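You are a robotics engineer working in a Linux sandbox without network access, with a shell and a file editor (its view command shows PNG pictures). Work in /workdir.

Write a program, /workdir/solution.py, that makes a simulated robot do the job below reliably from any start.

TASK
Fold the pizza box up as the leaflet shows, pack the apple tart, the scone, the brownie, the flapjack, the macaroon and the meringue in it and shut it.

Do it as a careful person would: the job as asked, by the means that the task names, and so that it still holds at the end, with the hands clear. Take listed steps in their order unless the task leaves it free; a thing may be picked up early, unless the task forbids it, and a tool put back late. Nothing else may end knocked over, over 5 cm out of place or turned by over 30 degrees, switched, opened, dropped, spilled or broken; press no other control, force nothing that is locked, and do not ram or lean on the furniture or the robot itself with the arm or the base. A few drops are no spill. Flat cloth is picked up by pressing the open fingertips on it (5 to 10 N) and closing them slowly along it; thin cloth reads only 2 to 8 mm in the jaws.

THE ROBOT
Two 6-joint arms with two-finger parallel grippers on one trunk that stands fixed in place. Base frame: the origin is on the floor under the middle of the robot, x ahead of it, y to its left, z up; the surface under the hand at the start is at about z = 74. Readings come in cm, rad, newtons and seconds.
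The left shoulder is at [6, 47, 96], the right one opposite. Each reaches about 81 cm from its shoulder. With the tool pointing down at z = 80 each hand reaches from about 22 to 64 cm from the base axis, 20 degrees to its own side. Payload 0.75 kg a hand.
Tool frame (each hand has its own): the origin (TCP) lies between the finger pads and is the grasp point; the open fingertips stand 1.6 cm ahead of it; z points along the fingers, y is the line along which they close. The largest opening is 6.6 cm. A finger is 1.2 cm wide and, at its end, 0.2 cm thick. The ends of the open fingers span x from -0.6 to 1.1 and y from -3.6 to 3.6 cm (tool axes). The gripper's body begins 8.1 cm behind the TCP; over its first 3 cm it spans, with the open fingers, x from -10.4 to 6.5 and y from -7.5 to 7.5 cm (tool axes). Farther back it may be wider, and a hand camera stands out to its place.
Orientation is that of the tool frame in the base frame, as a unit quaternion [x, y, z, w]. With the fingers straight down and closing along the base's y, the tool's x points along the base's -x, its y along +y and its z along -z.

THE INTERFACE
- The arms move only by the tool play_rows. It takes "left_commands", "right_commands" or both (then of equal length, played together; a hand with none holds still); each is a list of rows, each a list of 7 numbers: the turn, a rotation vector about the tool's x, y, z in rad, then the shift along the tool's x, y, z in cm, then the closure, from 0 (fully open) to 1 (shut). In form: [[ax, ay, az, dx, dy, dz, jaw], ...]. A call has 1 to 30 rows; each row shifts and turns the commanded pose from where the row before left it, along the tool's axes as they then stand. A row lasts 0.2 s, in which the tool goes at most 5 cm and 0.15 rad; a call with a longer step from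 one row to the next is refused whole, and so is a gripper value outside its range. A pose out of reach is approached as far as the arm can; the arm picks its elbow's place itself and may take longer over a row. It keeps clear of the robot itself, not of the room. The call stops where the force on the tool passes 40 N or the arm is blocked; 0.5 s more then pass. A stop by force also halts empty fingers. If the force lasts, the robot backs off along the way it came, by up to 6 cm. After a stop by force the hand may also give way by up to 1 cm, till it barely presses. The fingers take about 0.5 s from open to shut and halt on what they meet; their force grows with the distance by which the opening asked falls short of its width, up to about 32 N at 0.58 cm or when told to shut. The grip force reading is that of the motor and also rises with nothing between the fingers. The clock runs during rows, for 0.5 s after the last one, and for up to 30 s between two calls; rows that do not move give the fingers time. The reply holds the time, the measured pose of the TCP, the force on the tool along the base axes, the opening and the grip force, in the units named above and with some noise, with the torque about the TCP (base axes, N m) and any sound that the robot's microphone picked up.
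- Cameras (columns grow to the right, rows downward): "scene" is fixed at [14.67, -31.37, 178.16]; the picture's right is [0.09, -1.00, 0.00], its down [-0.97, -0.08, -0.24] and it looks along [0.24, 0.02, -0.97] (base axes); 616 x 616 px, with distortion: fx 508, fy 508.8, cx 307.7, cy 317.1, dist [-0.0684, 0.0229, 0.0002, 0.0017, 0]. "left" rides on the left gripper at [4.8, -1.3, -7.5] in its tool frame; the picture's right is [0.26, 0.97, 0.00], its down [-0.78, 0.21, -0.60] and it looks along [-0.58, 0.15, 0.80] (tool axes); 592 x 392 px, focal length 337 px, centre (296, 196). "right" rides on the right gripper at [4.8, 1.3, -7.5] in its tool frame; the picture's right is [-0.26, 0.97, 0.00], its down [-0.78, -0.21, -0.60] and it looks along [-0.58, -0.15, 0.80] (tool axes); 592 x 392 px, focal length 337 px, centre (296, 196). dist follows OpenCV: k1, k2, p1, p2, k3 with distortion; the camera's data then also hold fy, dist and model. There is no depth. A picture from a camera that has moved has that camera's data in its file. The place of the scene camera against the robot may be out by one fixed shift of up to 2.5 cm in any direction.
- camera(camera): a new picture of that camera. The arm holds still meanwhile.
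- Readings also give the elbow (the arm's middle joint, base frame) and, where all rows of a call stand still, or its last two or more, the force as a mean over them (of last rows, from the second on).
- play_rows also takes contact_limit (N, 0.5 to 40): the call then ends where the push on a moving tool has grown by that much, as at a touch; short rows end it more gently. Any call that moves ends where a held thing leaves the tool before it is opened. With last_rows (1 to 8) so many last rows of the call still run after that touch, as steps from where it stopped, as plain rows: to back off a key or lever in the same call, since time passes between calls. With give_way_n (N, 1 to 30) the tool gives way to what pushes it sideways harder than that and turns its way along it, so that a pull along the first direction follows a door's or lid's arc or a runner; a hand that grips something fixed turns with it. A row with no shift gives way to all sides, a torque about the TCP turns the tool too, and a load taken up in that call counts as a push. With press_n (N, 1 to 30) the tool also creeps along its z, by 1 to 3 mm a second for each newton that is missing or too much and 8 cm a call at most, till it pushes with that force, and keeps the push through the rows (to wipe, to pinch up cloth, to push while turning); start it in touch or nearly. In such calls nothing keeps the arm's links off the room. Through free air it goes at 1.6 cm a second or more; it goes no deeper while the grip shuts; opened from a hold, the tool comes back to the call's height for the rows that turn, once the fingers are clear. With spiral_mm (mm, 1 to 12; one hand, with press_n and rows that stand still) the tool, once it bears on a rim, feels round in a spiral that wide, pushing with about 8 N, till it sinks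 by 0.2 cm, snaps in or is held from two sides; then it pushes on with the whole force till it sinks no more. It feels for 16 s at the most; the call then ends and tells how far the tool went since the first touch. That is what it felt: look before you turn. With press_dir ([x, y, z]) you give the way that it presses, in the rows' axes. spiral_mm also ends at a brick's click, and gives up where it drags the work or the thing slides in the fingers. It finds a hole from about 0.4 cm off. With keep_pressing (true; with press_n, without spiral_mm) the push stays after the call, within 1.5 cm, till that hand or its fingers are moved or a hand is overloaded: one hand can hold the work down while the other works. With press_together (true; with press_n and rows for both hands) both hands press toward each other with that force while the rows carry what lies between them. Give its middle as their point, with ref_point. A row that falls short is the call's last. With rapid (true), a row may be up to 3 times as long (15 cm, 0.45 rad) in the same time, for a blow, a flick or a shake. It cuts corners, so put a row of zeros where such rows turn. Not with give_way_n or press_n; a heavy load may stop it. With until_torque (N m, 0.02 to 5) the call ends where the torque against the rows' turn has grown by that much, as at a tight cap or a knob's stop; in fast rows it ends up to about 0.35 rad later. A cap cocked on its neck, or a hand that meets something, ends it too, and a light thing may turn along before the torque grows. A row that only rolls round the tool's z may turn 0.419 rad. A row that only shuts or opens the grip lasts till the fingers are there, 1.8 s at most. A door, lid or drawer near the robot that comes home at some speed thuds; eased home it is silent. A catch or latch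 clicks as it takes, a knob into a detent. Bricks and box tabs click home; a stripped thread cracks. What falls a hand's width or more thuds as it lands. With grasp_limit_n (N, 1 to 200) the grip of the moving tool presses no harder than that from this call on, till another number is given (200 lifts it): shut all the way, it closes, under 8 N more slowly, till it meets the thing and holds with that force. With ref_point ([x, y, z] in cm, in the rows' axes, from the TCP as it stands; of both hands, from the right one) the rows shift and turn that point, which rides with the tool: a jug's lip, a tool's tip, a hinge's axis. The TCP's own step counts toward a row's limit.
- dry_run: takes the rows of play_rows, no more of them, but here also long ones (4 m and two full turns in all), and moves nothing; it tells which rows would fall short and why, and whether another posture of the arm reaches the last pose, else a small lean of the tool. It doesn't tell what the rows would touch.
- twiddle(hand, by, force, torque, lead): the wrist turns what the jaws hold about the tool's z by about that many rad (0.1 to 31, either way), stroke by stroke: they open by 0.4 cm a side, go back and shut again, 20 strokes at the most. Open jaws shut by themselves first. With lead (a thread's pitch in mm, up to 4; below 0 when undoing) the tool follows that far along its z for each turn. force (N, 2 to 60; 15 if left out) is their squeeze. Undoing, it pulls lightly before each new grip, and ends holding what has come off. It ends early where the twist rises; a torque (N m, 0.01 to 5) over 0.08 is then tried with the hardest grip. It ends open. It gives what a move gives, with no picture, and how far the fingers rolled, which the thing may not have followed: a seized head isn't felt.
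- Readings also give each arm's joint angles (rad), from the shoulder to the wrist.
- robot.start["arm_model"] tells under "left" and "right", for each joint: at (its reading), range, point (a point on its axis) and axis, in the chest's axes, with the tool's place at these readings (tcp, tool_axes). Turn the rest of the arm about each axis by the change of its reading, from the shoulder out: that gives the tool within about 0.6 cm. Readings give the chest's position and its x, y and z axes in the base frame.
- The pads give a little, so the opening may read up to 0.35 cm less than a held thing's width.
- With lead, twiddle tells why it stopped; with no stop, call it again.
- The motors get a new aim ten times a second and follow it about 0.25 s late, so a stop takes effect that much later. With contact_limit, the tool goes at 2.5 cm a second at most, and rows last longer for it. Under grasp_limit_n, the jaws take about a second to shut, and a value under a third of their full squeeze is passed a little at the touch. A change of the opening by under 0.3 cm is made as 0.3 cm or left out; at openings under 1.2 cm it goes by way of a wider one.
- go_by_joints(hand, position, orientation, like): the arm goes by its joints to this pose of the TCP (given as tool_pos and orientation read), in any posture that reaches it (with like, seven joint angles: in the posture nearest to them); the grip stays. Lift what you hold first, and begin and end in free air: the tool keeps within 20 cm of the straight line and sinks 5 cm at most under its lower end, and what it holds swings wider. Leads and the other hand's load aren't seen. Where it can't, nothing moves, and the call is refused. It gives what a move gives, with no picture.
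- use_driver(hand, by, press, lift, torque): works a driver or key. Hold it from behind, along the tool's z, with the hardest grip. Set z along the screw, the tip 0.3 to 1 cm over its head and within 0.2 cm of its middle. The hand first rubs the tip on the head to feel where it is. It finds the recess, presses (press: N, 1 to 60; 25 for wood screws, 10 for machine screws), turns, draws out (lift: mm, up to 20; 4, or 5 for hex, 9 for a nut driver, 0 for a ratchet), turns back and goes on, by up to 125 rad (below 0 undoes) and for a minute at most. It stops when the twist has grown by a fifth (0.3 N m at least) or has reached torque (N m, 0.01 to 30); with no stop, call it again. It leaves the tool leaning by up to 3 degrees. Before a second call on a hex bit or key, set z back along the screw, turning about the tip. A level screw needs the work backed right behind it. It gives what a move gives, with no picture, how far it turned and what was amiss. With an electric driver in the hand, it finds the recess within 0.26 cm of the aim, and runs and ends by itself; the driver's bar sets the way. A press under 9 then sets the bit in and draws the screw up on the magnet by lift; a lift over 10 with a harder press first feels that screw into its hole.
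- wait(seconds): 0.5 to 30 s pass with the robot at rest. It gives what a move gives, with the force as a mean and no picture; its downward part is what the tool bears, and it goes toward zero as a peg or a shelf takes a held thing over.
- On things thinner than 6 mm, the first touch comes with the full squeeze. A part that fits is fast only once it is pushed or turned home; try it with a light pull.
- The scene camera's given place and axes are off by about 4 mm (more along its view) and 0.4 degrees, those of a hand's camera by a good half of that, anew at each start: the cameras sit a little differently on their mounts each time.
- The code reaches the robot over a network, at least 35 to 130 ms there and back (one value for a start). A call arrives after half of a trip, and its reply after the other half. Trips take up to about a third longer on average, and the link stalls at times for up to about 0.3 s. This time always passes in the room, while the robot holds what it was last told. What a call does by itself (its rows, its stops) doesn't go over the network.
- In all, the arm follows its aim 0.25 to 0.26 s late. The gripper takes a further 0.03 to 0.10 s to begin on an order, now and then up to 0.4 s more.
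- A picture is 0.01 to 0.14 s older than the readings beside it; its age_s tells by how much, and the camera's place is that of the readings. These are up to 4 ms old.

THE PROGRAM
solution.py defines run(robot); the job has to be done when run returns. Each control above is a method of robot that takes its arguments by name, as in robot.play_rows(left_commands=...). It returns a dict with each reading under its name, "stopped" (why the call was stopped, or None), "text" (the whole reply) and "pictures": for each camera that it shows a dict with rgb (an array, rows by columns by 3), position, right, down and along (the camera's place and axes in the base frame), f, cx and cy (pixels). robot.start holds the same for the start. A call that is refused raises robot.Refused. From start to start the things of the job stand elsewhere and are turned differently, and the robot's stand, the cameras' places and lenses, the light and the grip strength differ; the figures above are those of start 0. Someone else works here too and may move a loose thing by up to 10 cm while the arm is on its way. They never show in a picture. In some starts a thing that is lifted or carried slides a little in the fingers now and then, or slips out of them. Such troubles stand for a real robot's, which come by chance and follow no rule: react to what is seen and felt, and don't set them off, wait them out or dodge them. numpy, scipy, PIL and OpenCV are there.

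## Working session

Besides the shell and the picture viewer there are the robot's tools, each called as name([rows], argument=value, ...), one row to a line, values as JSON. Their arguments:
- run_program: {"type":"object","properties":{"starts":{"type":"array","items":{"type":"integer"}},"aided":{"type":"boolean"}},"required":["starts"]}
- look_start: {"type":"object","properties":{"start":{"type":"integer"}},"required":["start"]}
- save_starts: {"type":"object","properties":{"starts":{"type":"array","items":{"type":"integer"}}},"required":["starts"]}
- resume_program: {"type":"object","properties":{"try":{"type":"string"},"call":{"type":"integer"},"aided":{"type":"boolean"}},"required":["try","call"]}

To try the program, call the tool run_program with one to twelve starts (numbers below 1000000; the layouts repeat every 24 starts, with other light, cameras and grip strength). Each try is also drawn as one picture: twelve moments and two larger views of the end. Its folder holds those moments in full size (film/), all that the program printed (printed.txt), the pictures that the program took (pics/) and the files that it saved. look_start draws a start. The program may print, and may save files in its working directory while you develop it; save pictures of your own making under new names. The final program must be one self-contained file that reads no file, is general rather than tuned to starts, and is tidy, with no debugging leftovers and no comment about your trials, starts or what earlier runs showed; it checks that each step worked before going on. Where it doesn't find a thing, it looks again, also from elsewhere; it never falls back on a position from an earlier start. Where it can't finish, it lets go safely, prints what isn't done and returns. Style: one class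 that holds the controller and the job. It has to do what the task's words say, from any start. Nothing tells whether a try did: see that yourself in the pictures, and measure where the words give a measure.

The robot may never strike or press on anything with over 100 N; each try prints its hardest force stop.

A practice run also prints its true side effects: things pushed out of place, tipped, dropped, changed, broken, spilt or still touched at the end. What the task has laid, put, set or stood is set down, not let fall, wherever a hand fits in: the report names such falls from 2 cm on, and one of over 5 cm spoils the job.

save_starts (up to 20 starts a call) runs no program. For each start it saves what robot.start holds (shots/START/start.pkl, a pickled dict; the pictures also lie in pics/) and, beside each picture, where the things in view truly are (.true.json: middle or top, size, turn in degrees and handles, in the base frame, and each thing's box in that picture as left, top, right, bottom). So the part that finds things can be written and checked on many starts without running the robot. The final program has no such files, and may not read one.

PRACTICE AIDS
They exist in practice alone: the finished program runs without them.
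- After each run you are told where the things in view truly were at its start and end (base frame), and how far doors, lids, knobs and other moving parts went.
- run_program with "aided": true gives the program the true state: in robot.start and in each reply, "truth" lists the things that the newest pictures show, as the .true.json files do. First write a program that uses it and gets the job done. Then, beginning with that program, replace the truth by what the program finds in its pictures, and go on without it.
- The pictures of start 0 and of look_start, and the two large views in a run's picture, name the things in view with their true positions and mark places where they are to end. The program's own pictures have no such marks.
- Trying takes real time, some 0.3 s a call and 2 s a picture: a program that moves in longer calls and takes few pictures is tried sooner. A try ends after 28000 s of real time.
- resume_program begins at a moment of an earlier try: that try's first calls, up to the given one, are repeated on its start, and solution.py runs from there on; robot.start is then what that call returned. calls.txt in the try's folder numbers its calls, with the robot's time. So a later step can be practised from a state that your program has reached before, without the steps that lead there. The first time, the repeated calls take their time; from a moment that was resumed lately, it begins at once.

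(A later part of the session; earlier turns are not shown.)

```bash
cd /workdir; for d in runs/090*; do echo "## $d"; grep -E "survey|STOP|!!|errors left|gauge" $d/log.txt | cut -c1-200; grep -E "close .* score" $d/log.txt | awk '{printf "%s ", $0}' | sed -E 's/ +/ /g; s/close //g; s/score //g; s/ err//g; s/ yaw -?[0-9]+//g; s/apple //g; s/right/r/g; s/left/l/g' | cut -c1-330; echo; done
```

```text
## runs/090_start25
gauge [-1.11  0.86  0.  ] 0.73
33 survey appl 0.83 0.2 maca 0.79 0.1 scon 0.77 0.2 flap 0.76 0.1 brow 0.72 0.1 meri 0.70 0.2 | packed 
errors left [-0.4 -0.6  0.7  0.5  0.1  0.4 -1.8  0.9  0.3 -0.2  0.2  0.3  0.1 -1.1 -0.1 -0.6 -0.1]
158 survey  | packed flap[ 5.5 -3.4] appl[5.5 4.5] meri[-0.   4.4] scon[-5.9  4.4] brow[ 0.5 -3.4] maca[-5.4 -3.4]
 tart r 0.68 [-0.27 -0.34] meringue r 0.63 [-0.35 -0.02] scone r 0.74 [-0.11 0.07] flapjack r 0.75 [0.01 0.13] brownie r 0.78 [-0.26 0.15] macaroon l 0.69 [ 0.26 -0.35] macaroon r 0.75 [-0.07 0.05] 

## runs/090_start26
gauge [ 0.15 -0.33  0.  ] -0.06
34 survey maca 0.80 0.2 appl 0.79 0.3 scon 0.77 0.3 brow 0.73 0.2 meri 0.70 0.2 flap 0.68 0.2 | packed 
errors left [-0.2  0.1 -0.2 -0.2  0.5 -0.2  0.6 -1.1 -0.4  0.4 -0.3 -1.7  1.2 -0.3 -0.6 -0.7 -0.1]
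186 survey  | packed appl[-5.6  4.5] scon[5.3 4.5] flap[-0.1  4.1] meri[ 5.2 -3.5] maca[-6.2 -3.4] brow[-0.7 -3.5]
 scone r 0.72 [ 0.09 -0.02] flapjack r 0.61 [-0.01 0.01] tart r 0.73 [ 0.07 -0.24] meringue r 0.65 [ 0.06 -0.06] meringue r 0.65 [-0.18 -0.01] brownie l 0.66 [-0.08 -0.07] brownie r 0.73 [-0.01 0.09] macaroon l 0.63 [ 0.31 -0.29] macaroon r 0.76 [-0.02 0.05] 

## runs/090_start31
gauge [-0.94  0.58  0.  ] 1.32
37 survey scon 0.72 0.4 brow 0.70 0.3 maca 0.64 0.1 flap 0.63 0.3 meri 0.62 0.2 appl 0.62 0.4 | packed 
errors left [-0.   0.4 -0.7 -0.6  0.8  0.3 -2.3  1.2  0.3  0.   0.6  0.2 -0.2 -0.3  0.7 -0.2 -0. ]
158 survey maca 0.64 0.1 meri 0.59 0.3 | packed appl[-5.5  4.4] brow[ 5.  -3.1] flap[0.  4.4] scon[5.5 4.4]
206 survey  | packed appl[-5.5  4.4] maca[-0.1 -4.5] scon[5.5 4.4] brow[ 5.  -3.1] meri[-5.5 -3.4] flap[0.  4.4]
 scone r 0.76 [0.36 0.07] flapjack r 0.68 [0.23 0.06] tart r 0.67 [ 0.07 -0.38] brownie l 0.76 [-0.09 0.28] brownie r 0.78 [0.15 0.07] meringue l 0.68 [0.06 0.41] meringue r 0.01 [-10.88 5.19] meringue r 0.67 [ 0.17 -0.3 ] macaroon l 0.57 [ 0.16 -0.13] macaroon r 0.77 [0.3 0. ] 

## runs/090_start33
gauge [-0.08 -0.53  0.  ] -0.32
36 survey maca 0.75 0.1 brow 0.74 0.1 appl 0.70 0.2 flap 0.69 0.1 meri 0.65 0.0 scon 0.65 0.4 | packed 
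  [49] !! left hand out of reach, approached as far as the arm can: row 3 (row 3: the arm would meet the other arm; short by 0.9 cm and 0.017 rad)
errors left [ 1.   0.6 -0.5  0.   0.1 -0.8  1.8  0.5 -0.4  0.5 -0.6 -1.  -0.8  0.4  0.2 -0.6  0.2]
175 survey maca 0.74 0.1 | packed brow[ 0.  -3.4] meri[0.  4.4] appl[-5.5  4.4] flap[ 5.5 -3.4] scon[5.5 4.4]
210 survey  | packed brow[ 0.  -3.4] appl[-5.5  4.4] meri[0.  4.4] flap[ 5.5 -3.4] scon[5.5 4.4] maca[-5.5 -3.4]
 scone r 0.77 [0.13 0.09] meringue r 0.62 [ 0.03 -0.13] tart r 0.69 [ 0.07 -0.2 ] flapjack l 0.59 [-0.08 -0.05] flapjack r 0.73 [0.17 0.07] brownie l 0.77 [ 0.05 -0.06] brownie r 0.73 [-0.03 0.04] macaroon l 0.62 [ 0.27 -0.08] macaroon l 0.63 [ 0.14 -0.06] macaroon r 0.74 [ 0.06 -0.06] 

## runs/090_start34
gauge [ 0.23 -0.79  0.  ] -0.78
34 survey appl 0.79 0.1 scon 0.75 0.1 maca 0.75 0.2 brow 0.72 0.2 flap 0.70 0.1 meri 0.63 0.1 | packed 
errors left [ 1.5 -0.1  0.2 -1.  -0.1 -1.4  1.4 -0.4 -0.2 -0.2 -0.2  0.6  0.7  0.4 -0.   0.9 -0. ]
  [94] STOP row 3: the held thing left the tool; the commanded pose is now the mea
101 survey appl 0.79 0.1 maca 0.75 0.2 brow 0.72 0.2 meri 0.64 0.0 | packed flap[0.  4.4] scon[5.6 4.5]
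207 survey  | packed flap[-0.2  4.7] scon[5.6 4.4] meri[-5.4  4.5] brow[-0.3 -3.3] appl[ 4.8 -3.3] maca[-6.1 -3.4]
 scone r 0.75 [0.14 0.15] flapjack r 0.71 [ 0.04 -0. ] meringue r 0.62 [0.18 0.21] meringue r 0.63 [0.11 0.28] tart l 0.70 [ 0.07 -0.07] tart r 0.74 [-0.52 -0.06] brownie l 0.73 [-0.02 0.07] brownie r 0.73 [0.07 0.22] macaroon l 0.43 [ 0.38 -0.2 ] macaroon r 0.75 [-0.04 0.22] 

## runs/090_start37
gauge [ 0.42 -0.89  0.  ] -0.47
31 survey scon 0.81 0.2 maca 0.75 0.3 appl 0.73 0.1 brow 0.72 0.1 meri 0.71 0.2 flap 0.70 0.2 | packed 
errors left [ 0.6 -0.2  0.3 -0.3  0.5  0.1  2.2 -1.1 -0.4  0.6 -1.  -0.4  0.   0.4 -0.4  0.8  0. ]
180 survey  | packed meri[-0.1 -3.4] maca[-5.4 -3.6] scon[5.8 4.4] flap[-0.1  4.6] brow[ 5.3 -3.3] appl[-5.4  4.6]
 scone r 0.76 [0.22 0.17] flapjack r 0.69 [0.03 0.13] tart r 0.69 [0.29 0.18] brownie l 0.69 [-0.04 0.1 ] brownie r 0.78 [0.25 0.16] meringue r 0.63 [0.5 0.27] meringue r 0.64 [-0. -0.12] macaroon l 0.56 [ 0.97 -0.51] macaroon r 0.76 [0.12 0.15] 

## runs/090_start38
gauge [-0.31 -0.79  0.  ] -0.47
34 survey scon 0.83 0.1 maca 0.82 0.0 appl 0.79 0.2 brow 0.74 0.1 flap 0.73 0.1 meri 0.73 0.1 | packed 
errors left [-0.7  0.4 -0.5  0.8 -0.8 -0.1 -1.4 -0.8  0.2 -0.2  0.2 -0.2 -1.6  0.   0.5  0.3  0.2]
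124 survey brow 0.75 0.1 meri 0.73 0.1 | packed maca[0.1 4.6] appl[ 5.6 -3.3] scon[5.4 4.6] flap[-5.2  4.7]
186 survey  | packed meri[-0.7 -3.3] scon[5.4 4.6] flap[-5.2  4.6] maca[0.1 4.7] appl[ 5.6 -3.2] brow[-5.7 -3.3]
 scone r 0.80 [0.13 0.16] macaroon r 0.79 [0.03 0.14] flapjack r 0.65 [0.06 0.07] tart r 0.69 [0.17 0.28] meringue r 0.68 [0.23 0.19] meringue r 0.68 [0.13 0.16] meringue r 0.64 [-0.07 -0.05] brownie l 0.76 [-0.02 0. ] brownie r 0.80 [0.03 0.12] 

## runs/090_start40
gauge [0.47 0.59 0.  ] 0.27
32 survey maca 0.79 0.3 appl 0.78 0.2 brow 0.75 0.3 scon 0.73 0.2 flap 0.70 0.2 meri 0.68 0.3 | packed 
errors left [ 0.3 -0.2  0.2 -0.5  0.   1.3  0.1  0.3 -0.1 -0.3  0.3  0.2  0.1 -0.   0.2 -0.1 -0.1]
101 survey maca 0.78 0.3 brow 0.76 0.2 meri 0.70 0.2 | packed appl[4.9 4.4] scon[-0.4  4.2] flap[-5.   4.3]
192 survey  | packed meri[-0.6 -3.6] appl[4.9 4.4] maca[-5.9 -3.5] scon[-0.4  4.2] brow[ 5.4 -3.4] flap[-5.   4.3]
 tart r 0.69 [-0.71 -0.42] scone r 0.74 [-0.18 -0.17] flapjack r 0.69 [-0.18 -0.1 ] meringue r 0.16 [-7.7 -2.61] brownie l 0.70 [-0.18 -0.08] brownie r 0.72 [-0.25 -0.14] meringue r 0.53 [-0.13 -0.02] meringue r 0.65 [-0.35 -0.21] macaroon l 0.60 [ 0.3 -0.18] macaroon r 0.75 [-0.28 -0.21] 

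## runs/090_start43
gauge [ 0.05 -1.13  0.  ] -0.7
32 survey maca 0.80 0.4 appl 0.74 0.4 scon 0.71 0.3 brow 0.71 0.4 meri 0.69 0.2 flap 0.66 0.3 | packed 
errors left [ 0.1 -0.2  0.   0.4 -0.2  0.5  1.3 -0.5  0.2  0.  -0.3 -1.6  0.9 -0.3 -0.6 -0.9 -0.1]
109 survey maca 0.79 0.4 brow 0.70 0.5 meri 0.68 0.2 | packed scon[5.9 4.3] appl[-6.3  4.5] flap[-0.3  4.7]
180 survey  | packed appl[-6.3  4.5] meri[ 0.1 -3.4] scon[5.9 4.3] maca[-6.  -3.5] flap[-0.3  4.7] brow[ 5.4 -3.5]
 scone r 0.73 [0.32 0.18] flapjack r 0.68 [0.21 0.14] tart r 0.73 [-0.13 -0.26] brownie r 0.78 [0.27 0.21] brownie r 0.75 [0.32 0.23] meringue r 0.67 [0.22 0.07] meringue r 0.65 [0.09 0.12] macaroon l 0.70 [ 0.6 -0.1] macaroon r 0.77 [0.11 0.21] 

## runs/090_start45
gauge [1.11 1.4  0.  ] 1.25
31 survey maca 0.81 0.0 scon 0.79 0.4 brow 0.76 0.2 appl 0.76 0.1 meri 0.72 0.0 flap 0.68 0.1 | packed 
errors left [-1.6 -0.   0.1  1.   0.2  0.7 -0.1  1.   0.1  0.3 -0.5 -0.8  0.3  0.6  0.4  0.3 -0.1]
  [86] STOP row 3: the held thing left the tool; the commanded pose is now the mea
93 survey maca 0.81 0.0 brow 0.76 0.1 appl 0.76 0.1 meri 0.74 0.1 | packed flap[0.  4.4] scon[5.4 4.6]
  [190] STOP row 3 (left hand): the held thing left the tool; the commanded pose is
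196 survey maca 0.81 0.0 | packed flap[-0.5  4.4] meri[-6.3  4.3] brow[-0.1 -3.4] scon[5.4 4.6] appl[ 5.  -3.1]
  [205] STOP row 1 (left hand): the held thing left the tool; the commanded pose is
211 survey maca 0.81 0.0 | packed flap[-0.5  4.5] meri[-6.2  4.3] brow[-0.1 -3.4] scon[5.4 4.6] appl[ 5.  -3.1]
226 survey maca 0.82 0.1 | packed flap[-0.5  4.5] meri[-6.2  4.3] brow[-0.1 -3.3] scon[5.4 4.6] appl[ 5.  -3.1]
239 survey maca 0.82 0.1 | packed flap[-0.5  4.4] meri[-6.2  4.3] brow[-0.1 -3.3] scon[5.4 4.6] appl[ 5.  -3.1]
253 survey maca 0.81 0.1 | packed flap[-0.5  4.5] meri[-6.2  4.3] brow[-0.2 -3.3] scon[5.4 4.6] appl[ 5.  -3.1]
 scone r 0.77 [-0.04 0.08] flapjack r 0.64 [-0.29 0.27] meringue r 0.67 [-0.25 0.11] meringue r 0.67 [-0.11 0.15] meringue r 0.68 [-0.18 0.02] tart l 0.72 [0.27 0.07] tart r 0.69 [-0.03 -0.3 ] brownie l 0.78 [0.07 0.08] brownie r 0.75 [-0.27 0.12] macaroon l 0.51 [-0.07 0.1 ] macaroon l 0.50 [-0.14 0.17] macaroon l 0.47 [-0.18 0

## runs/090_start46
gauge [ 1.07 -0.09  0.  ] -0.29
32 survey scon 0.81 0.1 appl 0.78 0.5 maca 0.75 0.3 brow 0.73 0.3 flap 0.71 0.2 meri 0.64 0.4 | packed 
errors left [-0.3  0.1 -0.3 -0.1  0.5 -0.5  1.4 -0.7  0.3  0.  -0.2  1.1 -1.3 -0.6  0.6  0.6  0.2]
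  [89] STOP row 4: the held thing left the tool; the commanded pose is now the mea
96 survey appl 0.77 0.4 maca 0.75 0.3 brow 0.73 0.3 meri 0.64 0.4 | packed flap[0.1 4.5] scon[5.5 4.4]
107 survey appl 0.81 0.2 maca 0.75 0.3 brow 0.73 0.3 meri 0.64 0.4 | packed flap[0.1 4.5] scon[5.5 4.4]
  [158] !! right hand out of reach, approached as far as the arm can: row 28 (row 28: joint 4 at its end (1 is at the shoulder); short by 0.3 cm and 0.017 rad)
  [160] !! right hand out of reach, approached as far as the arm can: row 2 (row 2: joint 4 at its end (1 is at the shoulder); short by 0.8 cm and 0.017 rad)
  [161] !! right hand out of reach, approached as far as the arm can: row 4 (row 4: joint 4 at its end (1 is at the shoulder); short by 0.3 cm and 0.017 rad)
  [163] !! right hand out of reach, approached as far as the arm can: row 4 (row 4: the arm can't take that pose from this posture; short by 0.8 cm and 0.035 rad)
190 survey maca 0.79 0.3 | packed brow[ 5.4 -3.3] appl[-5.5  4.6] meri[ 0.4 -3.5] scon[5.5 4.3] flap[0.  4.5]
224 survey  | packed brow[ 5.4 -3.3] meri[ 0.4 -3.5] scon[5.5 4.3] maca[-6.  -3.5] flap[0.  4.5] appl[-5.5  4.6]
 scone r 0.76 [-0.06 0.12] flapjack r 0.67 [-0.1 0.22] tart r 0.69 [-0.86 -0.48] tart r 0.07 [1.98 6.98] tart r 0.70 [-0.08 0.12] brownie l 0.73 [-0.17 0.01] brownie r 0.79 [-0.22 -0.02] meringue r 0.47 [0.61 0.99] meringue r 0.39 [0.18 0.41] macaroon l 0.51 [ 0.16 -0.38] macaroon l 0.63 [ 0.18 -0.23] macaroon r 0.77 [-0.23 0.08

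## runs/090_start47
gauge [-0.31  0.71  0.  ] 1.09
32 survey maca 0.78 0.2 appl 0.76 0.3 scon 0.74 0.2 brow 0.73 0.2 flap 0.71 0.3 meri 0.61 0.1 | packed 
errors left [-0.3 -0.1  0.  -0.1  0.3  0.1 -1.2  0.3  0.2 -0.1  0.2 -0.6 -0.1 -0.6  0.2 -0.6  0. ]
181 survey  | packed meri[-5.4  4.4] maca[-6.  -3.4] scon[5.6 4.6] flap[-0.7  4.3] brow[ 5.8 -3.3] appl[-0.4 -3. ]
 scone r 0.71 [0.23 0.14] flapjack r 0.68 [-0.22 0.05] meringue r 0.62 [0.14 0.05] brownie r 0.68 [ 0.19 -0.06] tart l 0.67 [ 0.38 -0.04] tart r 0.70 [-0.54 -0.21] macaroon r 0.49 [1.25 0.4 ] macaroon r 0.72 [ 0.13 -0.04] 
```

```bash
cd /workdir; grep -E "calibrate" runs/090_start45/log.txt | cut -c1-42 | tr '\n' ';'; echo; awk '/pick macaroon/{f=1} f' runs/090_start45/log.txt | cut -c1-150 | head -40; grep -h "carried" runs/090*/log.txt | sed -E 's/[][]/ /g' | awk '{d=sqrt($4*$4+$5*$5); if(d>0.6||$9>0||$2!="True") print}'; grep -h " down: \| astride: " runs/090*/log.txt | sed -E 's/[][]/ /g' | awk '{print $2,$9+0, $8+0, $15}' | sort -k3 -n | tail -8
```

```text
6 calibrate 0 quality 0.93 n 168: op 6.61/;9 calibrate 2 quality 0.95 n 235: op 6.61/;12 calibrate 4 quality 0.90 n 134: op 6.61;15 calibrate 6 quality 0.94 n 194: op 6.61;18 calibrate 7 quality 0.91 n 158: op 6.61;21 calibrate 9 quality 0.92 n 151: op 6.61;24 calibrate 10 quality 0.94 n 318: op 6.6;27 calibrate 11 quality 0.90 n 111: op 6.6;34 calibrate 2 quality 1.00 n 96: op 6.61/;37 calibrate 3 quality 1.00 n 72: op 6.61/;40 calibrate 9 quality 1.00 n 96: op 6.61/;43 calibrate 13 quality 1.00 n 72: op 6.61;46 calibrate 14 quality 1.00 n 96: op 6.61;49 calibrate 15 quality 1.00 n 48: op 6.61;
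-- pick macaroon [59.6  3.6] left cost 40 jaw 45 tilt 36 t=311
   close macaroon left score 0.51 err [-0.07  0.1 ] yaw -2
184 close look macaroon 0.51 [-0.06 0.06 0. ]: op 6.59/0 F[-2 2 1] M[0.1 0. 0. ] [-3.7 -37.7 5.3][-8.8 -41.9 5.2] box 52.7,-32.8,185.2 
188 astride: op 6.19/0 F[-6 5 2] M[0.1 0.1 0. ] [-7.9 -33.3 1.6][-12.7 -37.3 1.6] box 52.7,-32.8,185.2 
189 gripped: op 3.26/4 F[-4 3 2] M[-0. 0. 0.] [-9.3 -34.1 1.8][-11.8 -36.1 1.8] box 52.7,-32.8,185.2 
  [190] STOP row 3 (left hand): the held thing left the tool; the commanded pose is
190 over: op 0.16/0 F[0 0 0] M[0. -0. 0.] [-5.2 -33.1 4.5][-5.4 -33.2 4.5] box 52.7,-32.8,185.1 
   carried False off [23.61  5.56] z 74.0 tilt 0
-- find_box t=334
196 survey maca 0.81 0.0 | packed flap[-0.5  4.4] meri[-6.3  4.3] brow[-0.1 -3.4] scon[5.4 4.6] appl[ 5.  -3.1]
-- pick macaroon [59.6  3.6] left cost 40 jaw 45 tilt 36 t=338
   close macaroon left score 0.50 err [-0.14  0.17] yaw -2
199 close look macaroon 0.50 [-0.13 0.13 0. ]: op 6.61/0 F[0 1 1] M[0.1 0.1 -0. ] [-3.9 -38.2 5.3][-8.9 -42.5 5.3] box 52.7,-32.8,185.2 
203 astride: op 6.30/0 F[-3 3 2] M[0. 0.1 0. ] [-7.8 -33.3 1.9][-12.7 -37.4 1.9] box 52.7,-32.8,185.2 
204 gripped: op 2.18/2 F[-4 3 2] M[0.1 0.1 0. ] [-9.5 -34.5 2. ][-11.2 -35.9 2. ] box 52.7,-32.8,185.2 
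  [205] STOP row 1 (left hand): the held thing left the tool; the commanded pose is
-- find_box t=356
211 survey maca 0.81 0.0 | packed flap[-0.5  4.5] meri[-6.2  4.3] brow[-0.1 -3.4] scon[5.4 4.6] appl[ 5.  -3.1]
-- pick macaroon [60.13  3.07] left cost 43 jaw 45 tilt 39 t=360
   close macaroon left score 0.47 err [-0.18  0.06] yaw -3
214 close look macaroon 0.47 [-0.19 0.06 0. ]: op 6.55/0 F[-4 2 1] M[-0. -0.1 0. ] [-4.1 -37.8 4.8][-9.1 -42. 4.8] box 52.7,-32.8,185.2 
218 astride: op 6.16/0 F[-4 4 2] M[0.1 0.1 0. ] [-8.4 -32.7 2. ][-13.1 -36.7 2. ] box 52.7,-32.8,185.2 
219 gripped: op 2.66/2 F[-4 3 2] M[-0.1 -0.1 0. ] [-9.8 -33.6 2.1][-11.9 -35.3 2.1] box 52.7,-32.8,185.2 
-- find_box t=378
226 survey maca 0.82 0.1 | packed flap[-0.5  4.5] meri[-6.2  4.3] brow[-0.1 -3.3] scon[5.4 4.6] appl[ 5.  -3.1]
-- pick macaroon [60.4   2.67] left cost 46 jaw 45 tilt 42 t=382
   close macaroon left score 0.46 err [-0.88  0.68] yaw -6
229 close look macaroon 0.46 [-0.95 0.68 0. ]: op 6.57/0 F[-3 3 2] M[-0.1 -0.1 0. ] [-4.3 -37.5 4.4][-9.3 -41.7 4.4] box 52.7,-32.8,185.2 
232 astride: op 6.26/0 F[-4 4 2] M[-0. 0. 0.] [-7.8 -33.2 1.2][-12.6 -37.2 1.1] box 52.7,-32.8,185.2 
233 gripped: op 0.00/16 F[-2 2 2] M[0. 0.1 0. ] [-10.4 -34.9 1.4][-10.4 -34.9 1.4] box 52.7,-32.8,185.2 
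-- find_box t=400
239 survey maca 0.82 0.1 | packed flap[-0.5  4.4] meri[-6.2  4.3] brow[-0.1 -3.3] scon[5.4 4.6] appl[ 5.  -3.1]
-- pick macaroon [60.93  2.  ] left cost 49 jaw 45 tilt 45 t=404
   close macaroon left score 0.47 err [-0.72  0.62] yaw -6
242 close look macaroon 0.47 [-0.8 0.6 0. ]: op 6.59/0 F[-3 2 2] M[0.1 0.1 -0. ] [-5.1 -37.1 4.5][-10.2 -41.3 4.4] box 52.7,-32.8,185.2 
246 astride: op 6.28/0 F[-4 2 1] M[0.1 0.1 -0. ] [-8.7 -32.4 1.9][-13.5 -36.5 1.9] box 52.7,-32.8,185.2 
247 gripped: op 0.00/3 F[-2 2 1] M[-0.1 -0.1 0. ] [-11.2 -34.2 2.1][-11.2 -34.2 2.1] box 52.7,-32.8,185.2 
-- find_box t=423
253 survey maca 0.81 0.1 | packed flap[-0.5  4.5] meri[-6.2  4.3] brow[-0.2 -3.3] scon[5.4 4.6] appl[ 5.  -3.1]
UNFINISHED the macaroon is out of reach
   carried True off  0.69 0.02  z 74.3 tilt 0
   carried True off  0.64 0.16  z 74.3 tilt 0
   carried True off   0.61 -0.39  z 74.3 tilt 0
   carried True off   0.38 -0.6   z 74.0 tilt 0
   carried True off   0.58 -0.59  z 74.0 tilt 0
   carried False off  10.03 24.84  z 74.0 tilt 0
   carried True off  -0.73 -0.55  z 74.0 tilt 0
   carried True off  -0.52  0.65  z 74.0 tilt 0
   carried True off  -0.34 -0.89  z 74.0 tilt 0
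   carried True off  0.64 0.08  z 74.3 tilt 0
   carried True off  0.6  0.12  z 74.3 tilt 0
   carried True off  0.77 0.21  z 74.3 tilt 0
   carried True off  0.01 0.61  z 74.0 tilt 0
   carried True off   0.76 -0.26  z 74.3 tilt 0
   carried False off  3.35 8.17  z 74.0 tilt 0
   carried False off  20.71 -3.61  z 74.0 tilt 0
   carried False off  23.61  5.56  z 74.0 tilt 0
   carried False off  -6.44 42.84  z 74.0 tilt 0
   carried True off  -0.38 -0.55  z 74.0 tilt 0
   carried True off  0.03 1.05  z 74.0 tilt 0
   carried True off  -0.8 -1.1  z 74.0 tilt 0
down: 0 5 1.1
down: 0 5 1.2
down: 0 6 0.4
down: 0 6 0.5
down: 0 6 0.5
astride: 0 7 0.4
down: 0 7 0.4
astride: 0 11 0.4
```

```bash
cd /workdir; ls; wc -l src/*.py; cat build.py; cat src/a_head.py
```

```text
build.py
dev
pics
runs
shots
solution.py
src
start0
tmp
  335 src/a_head.py
  156 src/b_ctrl.py
  275 src/c_see.py
  431 src/d_fold.py
  132 src/dev.py
  211 src/e_pack.py
  155 src/f_lid.py
    4 src/run.py
 1699 total
"""build.py experiment.py [run_dir mark]"""
import sys,glob,base64,pickle
src=''.join(open(f).read() for f in sorted(glob.glob('/workdir/src/[a-z]_*.py')))
if sys.argv[1]=='final':
    src+=open('/workdir/src/run.py').read()
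else:
    st=None
    if len(sys.argv)>2:
        raw=open(glob.glob(f'/workdir/runs/{sys.argv[2]}*/mark_{sys.argv[3]}.pkl')[0],'rb').read(); st=base64.b64encode(raw).decode()
        print('resume call',pickle.loads(raw)[0])
    src+=open('/workdir/src/dev.py').read()+f'STATE={st!r}\n'+open(sys.argv[1]).read()
open('/workdir/solution.py','w').write(src); compile(src,'solution.py','exec')
"""Folds a pizza box from its flat blank, packs six pastries in it and shuts it."""
import itertools
import math
from typing import NamedTuple

import cv2
import numpy as np
from scipy import ndimage, optimize
from scipy.spatial.transform import Rotation

TABLE = 74.0
CARD = 0.3
WALL_TOP = 0.67
OPEN = 6.6              # widest opening of the jaws
TIP = 1.6               # the fingertips stand this far ahead of the TCP
HANDS = ("left", "right")
X, Y, UP = np.eye(3)
NEAR = (0 * X, 2.5 * X, -2.5 * X, 2.5 * Y, -2.5 * Y)
WORK_PLACE = 42, -44, 180       # where the box is folded (x, y, yaw): all its creases are in the right arm's reach
LID_PLACE = 40, -9, 190         # where it is shut: both arms reach it
CELLS = [(x, y) for y in (4.4, -3.4) for x in (5.5, 0, -5.5)]       # the pastries' places in the box
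# The way of the fingertip that rolls the inner wall in: how far it is past the front wall's crease and over the table,
# the opening, the hand's lean and the push.
ROLL_IN = ((1.3, 6.1, 4.6, 27, 0), (2.6, 5.75, 4.3, 27, 0), (3.8, 5.3, 4.1, 25, 1), (4.8, 4.7, 3.9, 22, 2),
           (5.2, 4.2, 3.8, 19, 2), (5.5, 3.7, 3.6, 16, 2), (5.7, 2.9, 3.3, 12, 2), (5.6, 2.1, 2.9, 6, 2),
           (4.9, 2.0, 2.2, -2, 0), (4.3, 2.0, 1.8, -8, 0))
DOWN = np.diag([-1.0, 1.0, -1.0])

UPPER_ARM, FOREARM, HAND, ELBOW_OFFSET = 30.594, 30.0, 19.97, 0.1974
JOINT_RANGE = np.array([[-3.054, 3.054], [-1.815, 1.222], [0.035, 3.107],
                        [-3.054, 3.054], [-1.833, 2.199], [-3.054, 3.054]])
JOINT_LAG = np.array([1.5, 11.0, 7.0, 3.0, 3.0, 3.5]) * 1e-3    # rad by which friction holds each joint back
JOINT_GIVE = np.array([11.0, 3.2, 5.2, 12.0, 5.5, 15.0]) * 1e-3  # rad by which each yields to 1 N m
FLANGE = np.array([[0.0, 0, 1], [0, 1, 0], [-1, 0, 0]])
# How far an arm may be from its model: the joints' zeros, the shoulder's place and tilt, the camera's place and turn.
ARM_DOUBT = np.array([0.02] * 3 + [0.06] * 3 + [0.7, 0.7, 0.3] + [0.006] * 2 + [0.15] * 3 + [0.004] * 3)


def vec(*values):
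    return np.array(values, float)


def unit(v):
    return v / np.linalg.norm(v)


def sind(degrees):
    return math.sin(math.radians(degrees))


def cosd(degrees):
    return math.cos(math.radians(degrees))


def spin(rotation_vector):
    return cv2.Rodrigues(np.asarray(rotation_vector, float))[0]


def turn(axis, degrees):
    return spin(axis * math.radians(degrees))


def rotvec(matrix):
    return Rotation.from_matrix(matrix).as_rotvec()


def wrap(degrees, period=360):
    return (degrees + period / 2) % period - period / 2


def heading(v):
    return math.degrees(math.atan2(v[1], v[0]))


def mirror(hand):
    return 1 if hand == "right" else -1


def shoulder(hand):
    return vec(6, -47 * mirror(hand), 96)


def forward_kinematics(q, hand):
    m, pitch = mirror(hand), q[1] + q[2] - math.pi / 2
    waist = spin(UP * m * q[0])
    wrist = shoulder(hand) + waist @ vec(UPPER_ARM * math.sin(q[1] + ELBOW_OFFSET) + FOREARM * math.cos(pitch), 0,
                                         UPPER_ARM * math.cos(q[1] + ELBOW_OFFSET) - FOREARM * math.sin(pitch))
    axes = waist @ spin(Y * pitch) @ spin(X * m * q[3]) @ spin(Y * q[4]) @ spin(X * m * q[5]) @ FLANGE
    return wrist + HAND * axes[:, 2], axes


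def inverse_kinematics(place, axes, hand, near=None):
    """Joint angles for a tool pose, nearest to `near`; None where the wrist is out of reach."""
    m, wrist = mirror(hand), place - HAND * axes[:, 2] - shoulder(hand)
    waist, radius, span = math.atan2(wrist[1], wrist[0]), math.hypot(*wrist[:2]), np.linalg.norm(wrist)
    if not 2 < span < UPPER_ARM + FOREARM - 1e-3:
        return None
    lean = math.atan2(radius, wrist[2]) - math.acos((UPPER_ARM ** 2 + span ** 2 - FOREARM ** 2) / (2 * UPPER_ARM * span))
    pitch = math.atan2(UPPER_ARM * math.cos(lean) - wrist[2], radius - UPPER_ARM * math.sin(lean))
    rest = (spin(UP * waist) @ spin(Y * pitch)).T @ axes @ FLANGE.T
    q = vec(m * waist, lean - ELBOW_OFFSET, pitch - lean + ELBOW_OFFSET + math.pi / 2,
            m * math.atan2(rest[1, 0], -rest[2, 0]), math.acos(np.clip(rest[0, 0], -1, 1)),
            m * math.atan2(rest[0, 1], rest[0, 2]))
    if near is None:
        return q
    postures = [q, q * vec(1, 1, 1, 1, -1, 1) + vec(0, 0, 0, math.pi, 0, math.pi)]
    for posture in postures:
        posture[[3, 5]] += 2 * math.pi * np.round((near - posture)[[3, 5]] / (2 * math.pi))
    return min(postures, key=lambda posture: np.abs(posture - near).sum())


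def true_pose(q, hand, errors):
    """Where the tool is at these joint readings on an arm with these errors."""
    (place, axes), tilt = forward_kinematics(q + errors[:6], hand), spin(vec(*errors[9:11], 0))
    return shoulder(hand) + errors[6:9] + tilt @ (place - shoulder(hand)), tilt @ axes


def joint_margin(q):
    return -1.0 if q is None else float(np.minimum(q - JOINT_RANGE[:, 0], JOINT_RANGE[:, 1] - q).min())


def gravity_sag(q):
    """How far the shoulder and the elbow come to rest below their command."""
    pitch = q[1] + q[2] - math.pi / 2
    from_elbow = FOREARM * math.cos(pitch) + 10 * math.cos(pitch + q[4])
    return vec(0, 4.5e-4 * (UPPER_ARM * math.sin(q[1] + ELBOW_OFFSET) + from_elbow), 2e-4 * from_elbow, 0, 0, 0)


def joint_strain(q, hand, push):
    """How far the joints yield when the fingertips push with this force (N)."""
    def work(angles):
        place, axes = forward_kinematics(angles, hand)
        return (place + TIP * axes[:, 2]) @ push / 100

    if not push.any():
        return np.zeros(6)
    return JOINT_GIVE * vec(*((work(q + 1e-4 * one) - work(q)) / 1e-4 for one in np.eye(6)))


PARKED = {"left": (vec(32, 35, 100), DOWN), "right": (vec(24, -76, 104), turn(UP, -60) @ DOWN)}


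def aim(place, axes, opening=None, push=0.0):
    """A waypoint: the pose of the TCP, the opening (None keeps it) and the fingertips' push (a number: downward)."""
    return place, axes, opening, -UP * push if np.isscalar(push) else push


class Panel(NamedTuple):
    """A part of the flat blank, in the box's frame: x to its right side, y toward the lid."""
    parent: str
    crease: tuple       # a point on the crease by which it hangs on its parent
    out: float          # the heading from that crease across the panel
    outline: tuple

    @property
    def width(self):
        return float(((np.array(self.outline) - self.crease) @ vec(cosd(self.out), sind(self.out))).max())


def across(parent, *half):
    """A panel that spans the blank's middle line, from the right half of its outline."""
    return Panel(parent, (0, half[0][1]), math.copysign(90, half[-1][1] - half[0][1]),
                 (*half, *((-x, y) for x, y in half[::-1])))


def pair(name, parent, crease, out, *outline):
    """A panel of the right half and its mirror image."""
    return {f"{side} {name}": Panel(parent.format(side), (sign * crease[0], crease[1]), 90 + sign * (out - 90),
                                    tuple((sign * x, y) for x, y in outline)) for side, sign in (("right", 1), ("left", -1))}


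PANELS = {
    "base": across(None, (9.65, -10.17), (9.65, 10.16)),
    **pair("side", "base", (9.65, 0), 0, (9.65, -9.82), (14.65, -9.82), (14.65, 9.82), (9.65, 9.82)),
    **pair("front ear", "{} side", (9.65, -9.82), -90, (9.95, -9.82), (14.5, -9.82), (14.5, -13.9), (13.4, -15.85), (9.95, -15.85)),
    **pair("back ear", "{} side", (9.65, 9.82), 90, (9.95, 9.82), (14.5, 9.82), (14.5, 13.65), (13.4, 15.6), (9.95, 15.6)),
    "front wall": across("base", (9.8, -10.17), (9.8, -15.17)),
    "wall top": across("front wall", (9.4, -15.17), (9.4, -15.84)),
    "inner wall": across("wall top", (9.35, -15.84), (9.2, -20.7)),
    **pair("tab", "inner wall", (5.3, -20.7), -90, (3.6, -20.7), (7.1, -20.7), (6.9, -21.0), (3.8, -21.0)),
    "back wall": across("base", (9.7, 10.16), (9.7, 15.23)),
    "lid": across("back wall", (9.24, 15.23), (9.24, 34.6)),
    **pair("wing", "lid", (9.24, 26.5), 0,
           (9.24, 15.7), (10.1, 16.0), (11.15, 16.8), (12.35, 18.3), (13.4, 20.35), (13.4, 32.2), (9.24, 33.8)),
    "flap": across("lid", (8.7, 34.6), (7.6, 38.68)),
}
SIDES, FRONT = ("right side", "left side"), ("front wall", "wall top", "inner wall")


def panel_frames(angles):
    """For each panel the turn and the shift that take it from the flat blank to its folded place."""
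    frames = {"base": (np.eye(3), np.zeros(3))}
    for name, (parent, crease, out, _) in list(PANELS.items())[1:]:
        hinge, fold = vec(*crease, CARD / 2), turn(vec(sind(out), -cosd(out), 0), angles[name])
        axes, shift = frames[parent]
        frames[name] = axes @ fold, shift + axes @ (hinge - fold @ hinge)
    return frames


def hanging_on(creases):
    """For each panel, whether it moves with one of these creases."""
    moves = {None: False}
    for name, panel in PANELS.items():
        moves[name] = name in creases or moves[panel.parent]
    return np.array([moves[name] for name in PANELS])


def panel_edges(outline):
    """The start, the end and the outward normal of each edge of an outline."""
    corners = np.array([(*corner, 0) for corner in outline], float)
    ends = np.roll(corners, -1, axis=0)
    normals = np.cross(ends - corners, UP) / np.linalg.norm(ends - corners, axis=1, keepdims=True)
    return corners, ends, normals * np.sign(np.sum(normals * (corners - corners.mean(0)), axis=1, keepdims=True))


def rim_points(spacing=0.5):
    """Points along the edges of all panels: the panel's number, the place and the outward normal of each."""
    points = [(number, start + (end - start) * part, normal) for number, panel in enumerate(PANELS.values())
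              for start, end, normal in zip(*panel_edges(panel.outline))
              for count in [math.ceil(np.linalg.norm(end - start) / spacing)] for part in (np.arange(count) + 0.5) / count]
    return tuple(np.array(column) for column in zip(*points))


EDGES = {name: panel_edges(panel.outline) for name, panel in PANELS.items()}
RIM_PANEL, RIM_PLACE, RIM_NORMAL = rim_points()


def pinhole(picture):
    """The picture without its lens's distortion, as the logarithm of each colour."""
    f, centre = picture["f"], vec(picture["cx"], picture["cy"])
    rgb = np.ascontiguousarray(picture["rgb"], np.float32)
    if "dist" in picture:
        lens, plain = (np.array([[f, 0, centre[0]], [0, fy, centre[1]], [0, 0, 1]]) for fy in (picture["fy"], f))
        rgb = cv2.undistort(rgb, lens, np.array(picture["dist"], float), None, plain)
    axes = Rotation.from_matrix(np.column_stack([picture[name] for name in ("right", "down", "along")])).as_matrix()
    return View(np.log(cv2.GaussianBlur(rgb, (0, 0), 0.8) + 6), np.array(picture["position"], float), axes, f, centre)


class View(NamedTuple):
    colours: np.ndarray
    place: np.ndarray
    axes: np.ndarray
    f: float
    centre: np.ndarray

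    def pixels(self, points):
        local = (points - self.place) @ self.axes
        return self.centre + self.f * local[..., :2] / np.maximum(local[..., 2:], 0.5)

    def rays(self, pixels):
        rays = np.concatenate([(pixels - self.centre) / self.f, np.ones_like(pixels[..., :1])], axis=-1) @ self.axes.T
        return rays / np.linalg.norm(rays, axis=-1, keepdims=True)

    def seen_from(self, axes, origin):
        """The same view with the camera's place given in another frame."""
        return self._replace(place=(self.place - origin) @ axes, axes=axes.T @ self.axes)


class Fit(NamedTuple):
    """The box as one picture shows it, and the edge points that were found: on the box, in the picture, and their normals."""
    pose: tuple
    angles: dict
    quality: float
    points: np.ndarray
    pixels: np.ndarray
    normals: np.ndarray


def sample(image, pixels):
    pixels = pixels.astype(np.float32)
    return cv2.remap(image, pixels[..., 0], pixels[..., 1], cv2.INTER_LINEAR, borderValue=[math.nan] * 4)


class Kind(NamedTuple):
    """A pastry's shape and its colour: the logarithms of its brightness, red / green and green / blue against the table's."""
    round: bool
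    length: float
    width: float
    rim_height: float
    colour: tuple


KINDS = {
    "apple tart": Kind(True, 4.3, 4.3, 1.6, (-0.6, 0.66, 0.54)),
    "scone": Kind(True, 4.3, 4.3, 1.8, (0.05, 0.33, 0.6)),
    "brownie": Kind(False, 4.0, 4.0, 2.0, (-0.6, 0.4, 0.2)),
    "flapjack": Kind(False, 5.2, 3.0, 1.8, (0.15, 0.2, 0.66)),
    "macaroon": Kind(True, 4.3, 4.3, 1.0, (0.45, 0.03, 0.14)),
    "meringue": Kind(True, 4.3, 4.3, 1.0, (0.35, 0.15, 0.0)),
}


class Pastry(NamedTuple):
    kind: Kind
    spot: np.ndarray
    yaw: float = 0.0
    score: float = 0.0

    def rim(self):
        """Points round the pastry, from its middle, each with the heading of its outward normal."""
        _, length, width = self.kind[:3]
        if self.kind.round:
            return [(turn(UP, out) @ X * width / 2, out) for out in range(0, 360, 15)]
        return [(turn(UP, self.yaw + out) @ vec(deep / 2, wide * part, 0), self.yaw + out) for part in np.linspace(-0.38, 0.38, 6)
                for out, deep, wide in ((0, length, width), (90, width, length), (180, length, width), (270, width, length))]

    def distance(self, point):
        """How far a point lies from the pastry's rim, seen from above."""
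        local = np.abs(turn(UP, -self.yaw) @ (point - self.spot))[:2]
        if self.kind.round:
            return float(np.linalg.norm(local)) - self.kind.width / 2
        return float(np.linalg.norm(np.maximum(local - (self.kind.length / 2, self.kind.width / 2), 0)))


class Grasp(NamedTuple):
    cost: float
    hand: str
    jaw: float          # the heading along which the jaws close
    tilt: float
    width: float


class Unfinished(Exception):
    """A step of the job could not be done."""


class PizzaBoxJob:

    def __init__(self, robot):
        self.robot = robot
        self.clicks = 0
        self.centre, self.yaw, self.angles = vec(45, -30, TABLE), 0.0, dict.fromkeys(PANELS, 0.0)
        self.scene_pose = {}                    # the scene camera's place and axes, once they are measured
        self.loose, self.packed = {}, {}        # the pastries on the table, and the places of those in the box
        self.start_arms()
```

```bash
cd /workdir; cat src/b_ctrl.py
```

```text
    # ---------------------------------------------------------------- the arms

    def start_arms(self):
        self.reading = self.robot.start
        self.closure = dict.fromkeys(HANDS, 0.0)
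        self.errors = {hand: np.zeros(len(ARM_DOUBT)) for hand in HANDS}
        self.drag = {hand: np.zeros(6) for hand in HANDS}       # which way each joint last moved
        self.goal, self.command, self.was, self.mount = {}, {}, {}, {}
        for hand in HANDS:
            place, axes = self.read_pose(hand)
            self.mount[hand] = pinhole(self.reading["pictures"][hand]).seen_from(axes, place)
            self.was[hand] = self.joints(hand)
            self.rebase(hand)

    def read_pose(self, hand):
        return (np.array(self.reading[hand + "_tool_pos"], float),
                Rotation.from_quat(self.reading[hand + "_orientation"]).as_matrix())

    def joints(self, hand="right"):
        listed = np.delete(np.array(self.reading[hand + "_joint angles"], float), 2)
        exact = inverse_kinematics(*self.read_pose(hand), hand, listed)
        return listed if exact is None or np.abs(exact - listed).max() > 0.03 else exact

    def pose(self, hand="right"):
        return true_pose(self.joints(hand), hand, self.errors[hand])

    def fingertip(self, finger, hand="right"):
        place, axes = self.pose(hand)
        return place + axes @ vec(0, finger * self.opening(hand) / 2, TIP)

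    def opening(self, hand="right"):
        return self.reading[hand + "_opening"]

    def force(self, hand="right"):
        return np.array(self.reading.get(hand + "_mean force", self.reading[hand + "_wrist_force"]), float)

    def posture(self, place, axes, hand="right", near=None):
        """The joint readings at which the tool truly has this pose, or None."""
        errors = self.errors[hand]
        tilt = spin(vec(*errors[9:11], 0))
        q = inverse_kinematics(shoulder(hand) + (place - shoulder(hand) - errors[6:9]) @ tilt, tilt.T @ axes, hand,
                               None if near is None else near + errors[:6])
        return None if q is None else q - errors[:6]

    def solve(self, place, axes, hand, near=None):
        q = self.posture(place, axes, hand, near)
        if q is None:
            raise Unfinished("a place is out of the arm's reach")
        return q

    def strain(self, q, hand, push):
        return joint_strain(q + self.errors[hand][:6], hand, push)

    def command_for(self, q, hand):
        """The pose to command so that the soft joints come to rest at q."""
        return forward_kinematics(q - gravity_sag(q) + JOINT_LAG * self.drag[hand], hand)

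    def rebase(self, hand):
        """Takes a free hand's measured pose as the start of its next move."""
        q = self.joints(hand)
        told = inverse_kinematics(*self.command[hand], hand, q) if hand in self.command else None
        if told is not None:
            stood = np.abs(q - self.was[hand]) < 0.006
            self.drag[hand] = np.where(stood, np.clip((told + gravity_sag(q) - q) / JOINT_LAG, -1, 1), self.drag[hand])
        self.goal[hand] = (*self.pose(hand), np.zeros(3))
        self.command[hand] = self.command_for(q, hand)

    def feel(self, hand="right"):
        """Takes a pressing hand's measured pose and push as the start of its next move.

        Returns by how much the joints' command lies beyond what these two explain."""
        q, push = self.joints(hand), -self.force(hand)
        self.goal[hand] = (*self.pose(hand), push)
        told = inverse_kinematics(*self.command[hand], hand, q)
        return np.zeros(6) if told is None else told - q - self.strain(q, hand, push)

    def move(self, *waypoints, hand="right", step=3.0, swing=6.5, loaded=False, bias=None, **options):
        """Goes through the waypoints by at most step cm and swing degrees a row; tells whether nothing stopped it.

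        A loaded hand goes on from where it was told to be, a free one from where it is."""
        if not loaded:
            self.rebase(hand)
        (place, axes, push), sent, closure = self.goal[hand], self.command[hand], self.closure[hand]
        self.was[hand] = self.joints(hand)
        q = self.solve(place, axes, hand, self.was[hand])
        strained = q + self.strain(q, hand, push)
        rows, states = [], []
        for to_place, to_axes, opening, to_push in waypoints:
            to_closure = closure if opening is None else float(np.clip(1 - opening / OPEN, 0, 1))
            twist = rotvec(axes.T @ to_axes)
            count = math.ceil(max(np.linalg.norm(to_place - place) / step, math.degrees(np.linalg.norm(twist)) / swing,
                                  np.linalg.norm(to_push - push) / 8, 0.5) - 1e-6)
            for part in np.arange(1, count + 1) / count:
                goal = place + (to_place - place) * part, axes @ spin(twist * part), push + (to_push - push) * part
                q, before = self.solve(*goal[:2], hand, q), strained
                strained = q + self.strain(q, hand, goal[2])
                self.drag[hand] = np.clip(self.drag[hand] + (strained - before) / 0.003, -1, 1)
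                command = self.command_for(strained, hand) if bias is None else forward_kinematics(strained + bias, hand)
                jaw = closure + (to_closure - closure) * part
                roll, way = rotvec(sent[1].T @ command[1]), command[0] - sent[0]
                pieces = math.ceil(max(np.linalg.norm(roll) / 0.148, np.linalg.norm(way) / 4.9, 1))
                for _ in range(pieces):
                    rows.append([float(v) for v in (*(roll / pieces), *(sent[1].T @ way / pieces), jaw)])
                    sent = sent[0] + way / pieces, sent[1] @ spin(roll / pieces)
                    states.append((goal, sent, jaw, self.drag[hand]))
            place, axes, push, closure = to_place, to_axes, to_push, to_closure
        for first in range(0, len(rows), 30):
            batch = rows[first:first + 30]
            self.reading = self.robot.play_rows(**{hand + "_commands": batch}, **options)
            self.goal[hand], self.command[hand], self.closure[hand], self.drag[hand] = states[first + len(batch) - 1]
            self.clicks += self.reading["text"].count("click")
            if self.reading["stopped"] or "out of reach" in self.reading["text"]:
                self.goal[hand], self.command[hand] = (*self.pose(hand), np.zeros(3)), self.read_pose(hand)
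                self.drag[hand] = np.clip(gravity_sag(self.joints(hand)) / JOINT_LAG, -1, 1)
                if self.closure[hand] < 1:
                    self.closure[hand] = float(np.clip(1 - self.opening(hand) / OPEN, 0, 1))
                return False
        return True

    def settle(self, place, axes, hand="right", opening=None, within=0.15, **options):
        """Goes to a pose in free air and corrects what the joints fall short by."""
        for _ in range(3):
            self.move(aim(place, axes, opening), hand=hand, **options)
            if (np.linalg.norm(self.fingertip(0, hand) - place - TIP * axes[:, 2]) < within
                    and np.linalg.norm(rotvec(self.pose(hand)[1].T @ axes)) < 0.015):
                return

    def shift(self, by, hand="right", opening=None, **options):
        place, axes = self.goal[hand][:2] if options.get("loaded") else self.pose(hand)
        return self.move(aim(place + by, axes, opening), hand=hand, **options)

    def grip(self, opening, hand="right", **options):
        place, axes, push = self.goal[hand]
        return self.move(aim(place, axes, opening, push), hand=hand, loaded=True, **options)

    def pause(self, seconds):
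        self.reading = self.robot.wait(seconds=seconds)

    def travel(self, place, axes, hand="right", opening=None, floor=9.5):
        """Goes to a pose through the air, by the joints, with the TCP at least floor cm over the table."""
        now, now_axes = self.pose(hand)
        start, end = (vec(*p[:2], max(p[2], TABLE + floor)) for p in (now, place))
        first, last = self.solve(start, now_axes, hand, self.joints(hand)), self.solve(end, axes, hand)
        way = [aim(start, now_axes)] if start[2] > now[2] + 0.1 else []
        count = math.ceil(max(np.abs(last - first).max() / 0.11, np.linalg.norm(end - start) / 3.5, 1))
        for part in np.arange(1, count + 1) / count:
            on_way, way_axes = true_pose(first + (last - first) * part, hand, self.errors[hand])
            on_way[2] = max(on_way[2], TABLE + floor)
            way.append(aim(on_way, way_axes, opening))
        return self.move(*way, aim(place, axes, opening), hand=hand, step=4.0, swing=7.5)

    def park(self, hand):
        """Takes a hand out of the other one's way and out of the scene camera's view of the work."""
        if np.linalg.norm(self.pose(hand)[0] - PARKED[hand][0]) > 3:
            self.travel(*PARKED[hand], hand, floor=max(16, self.headroom()))
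```

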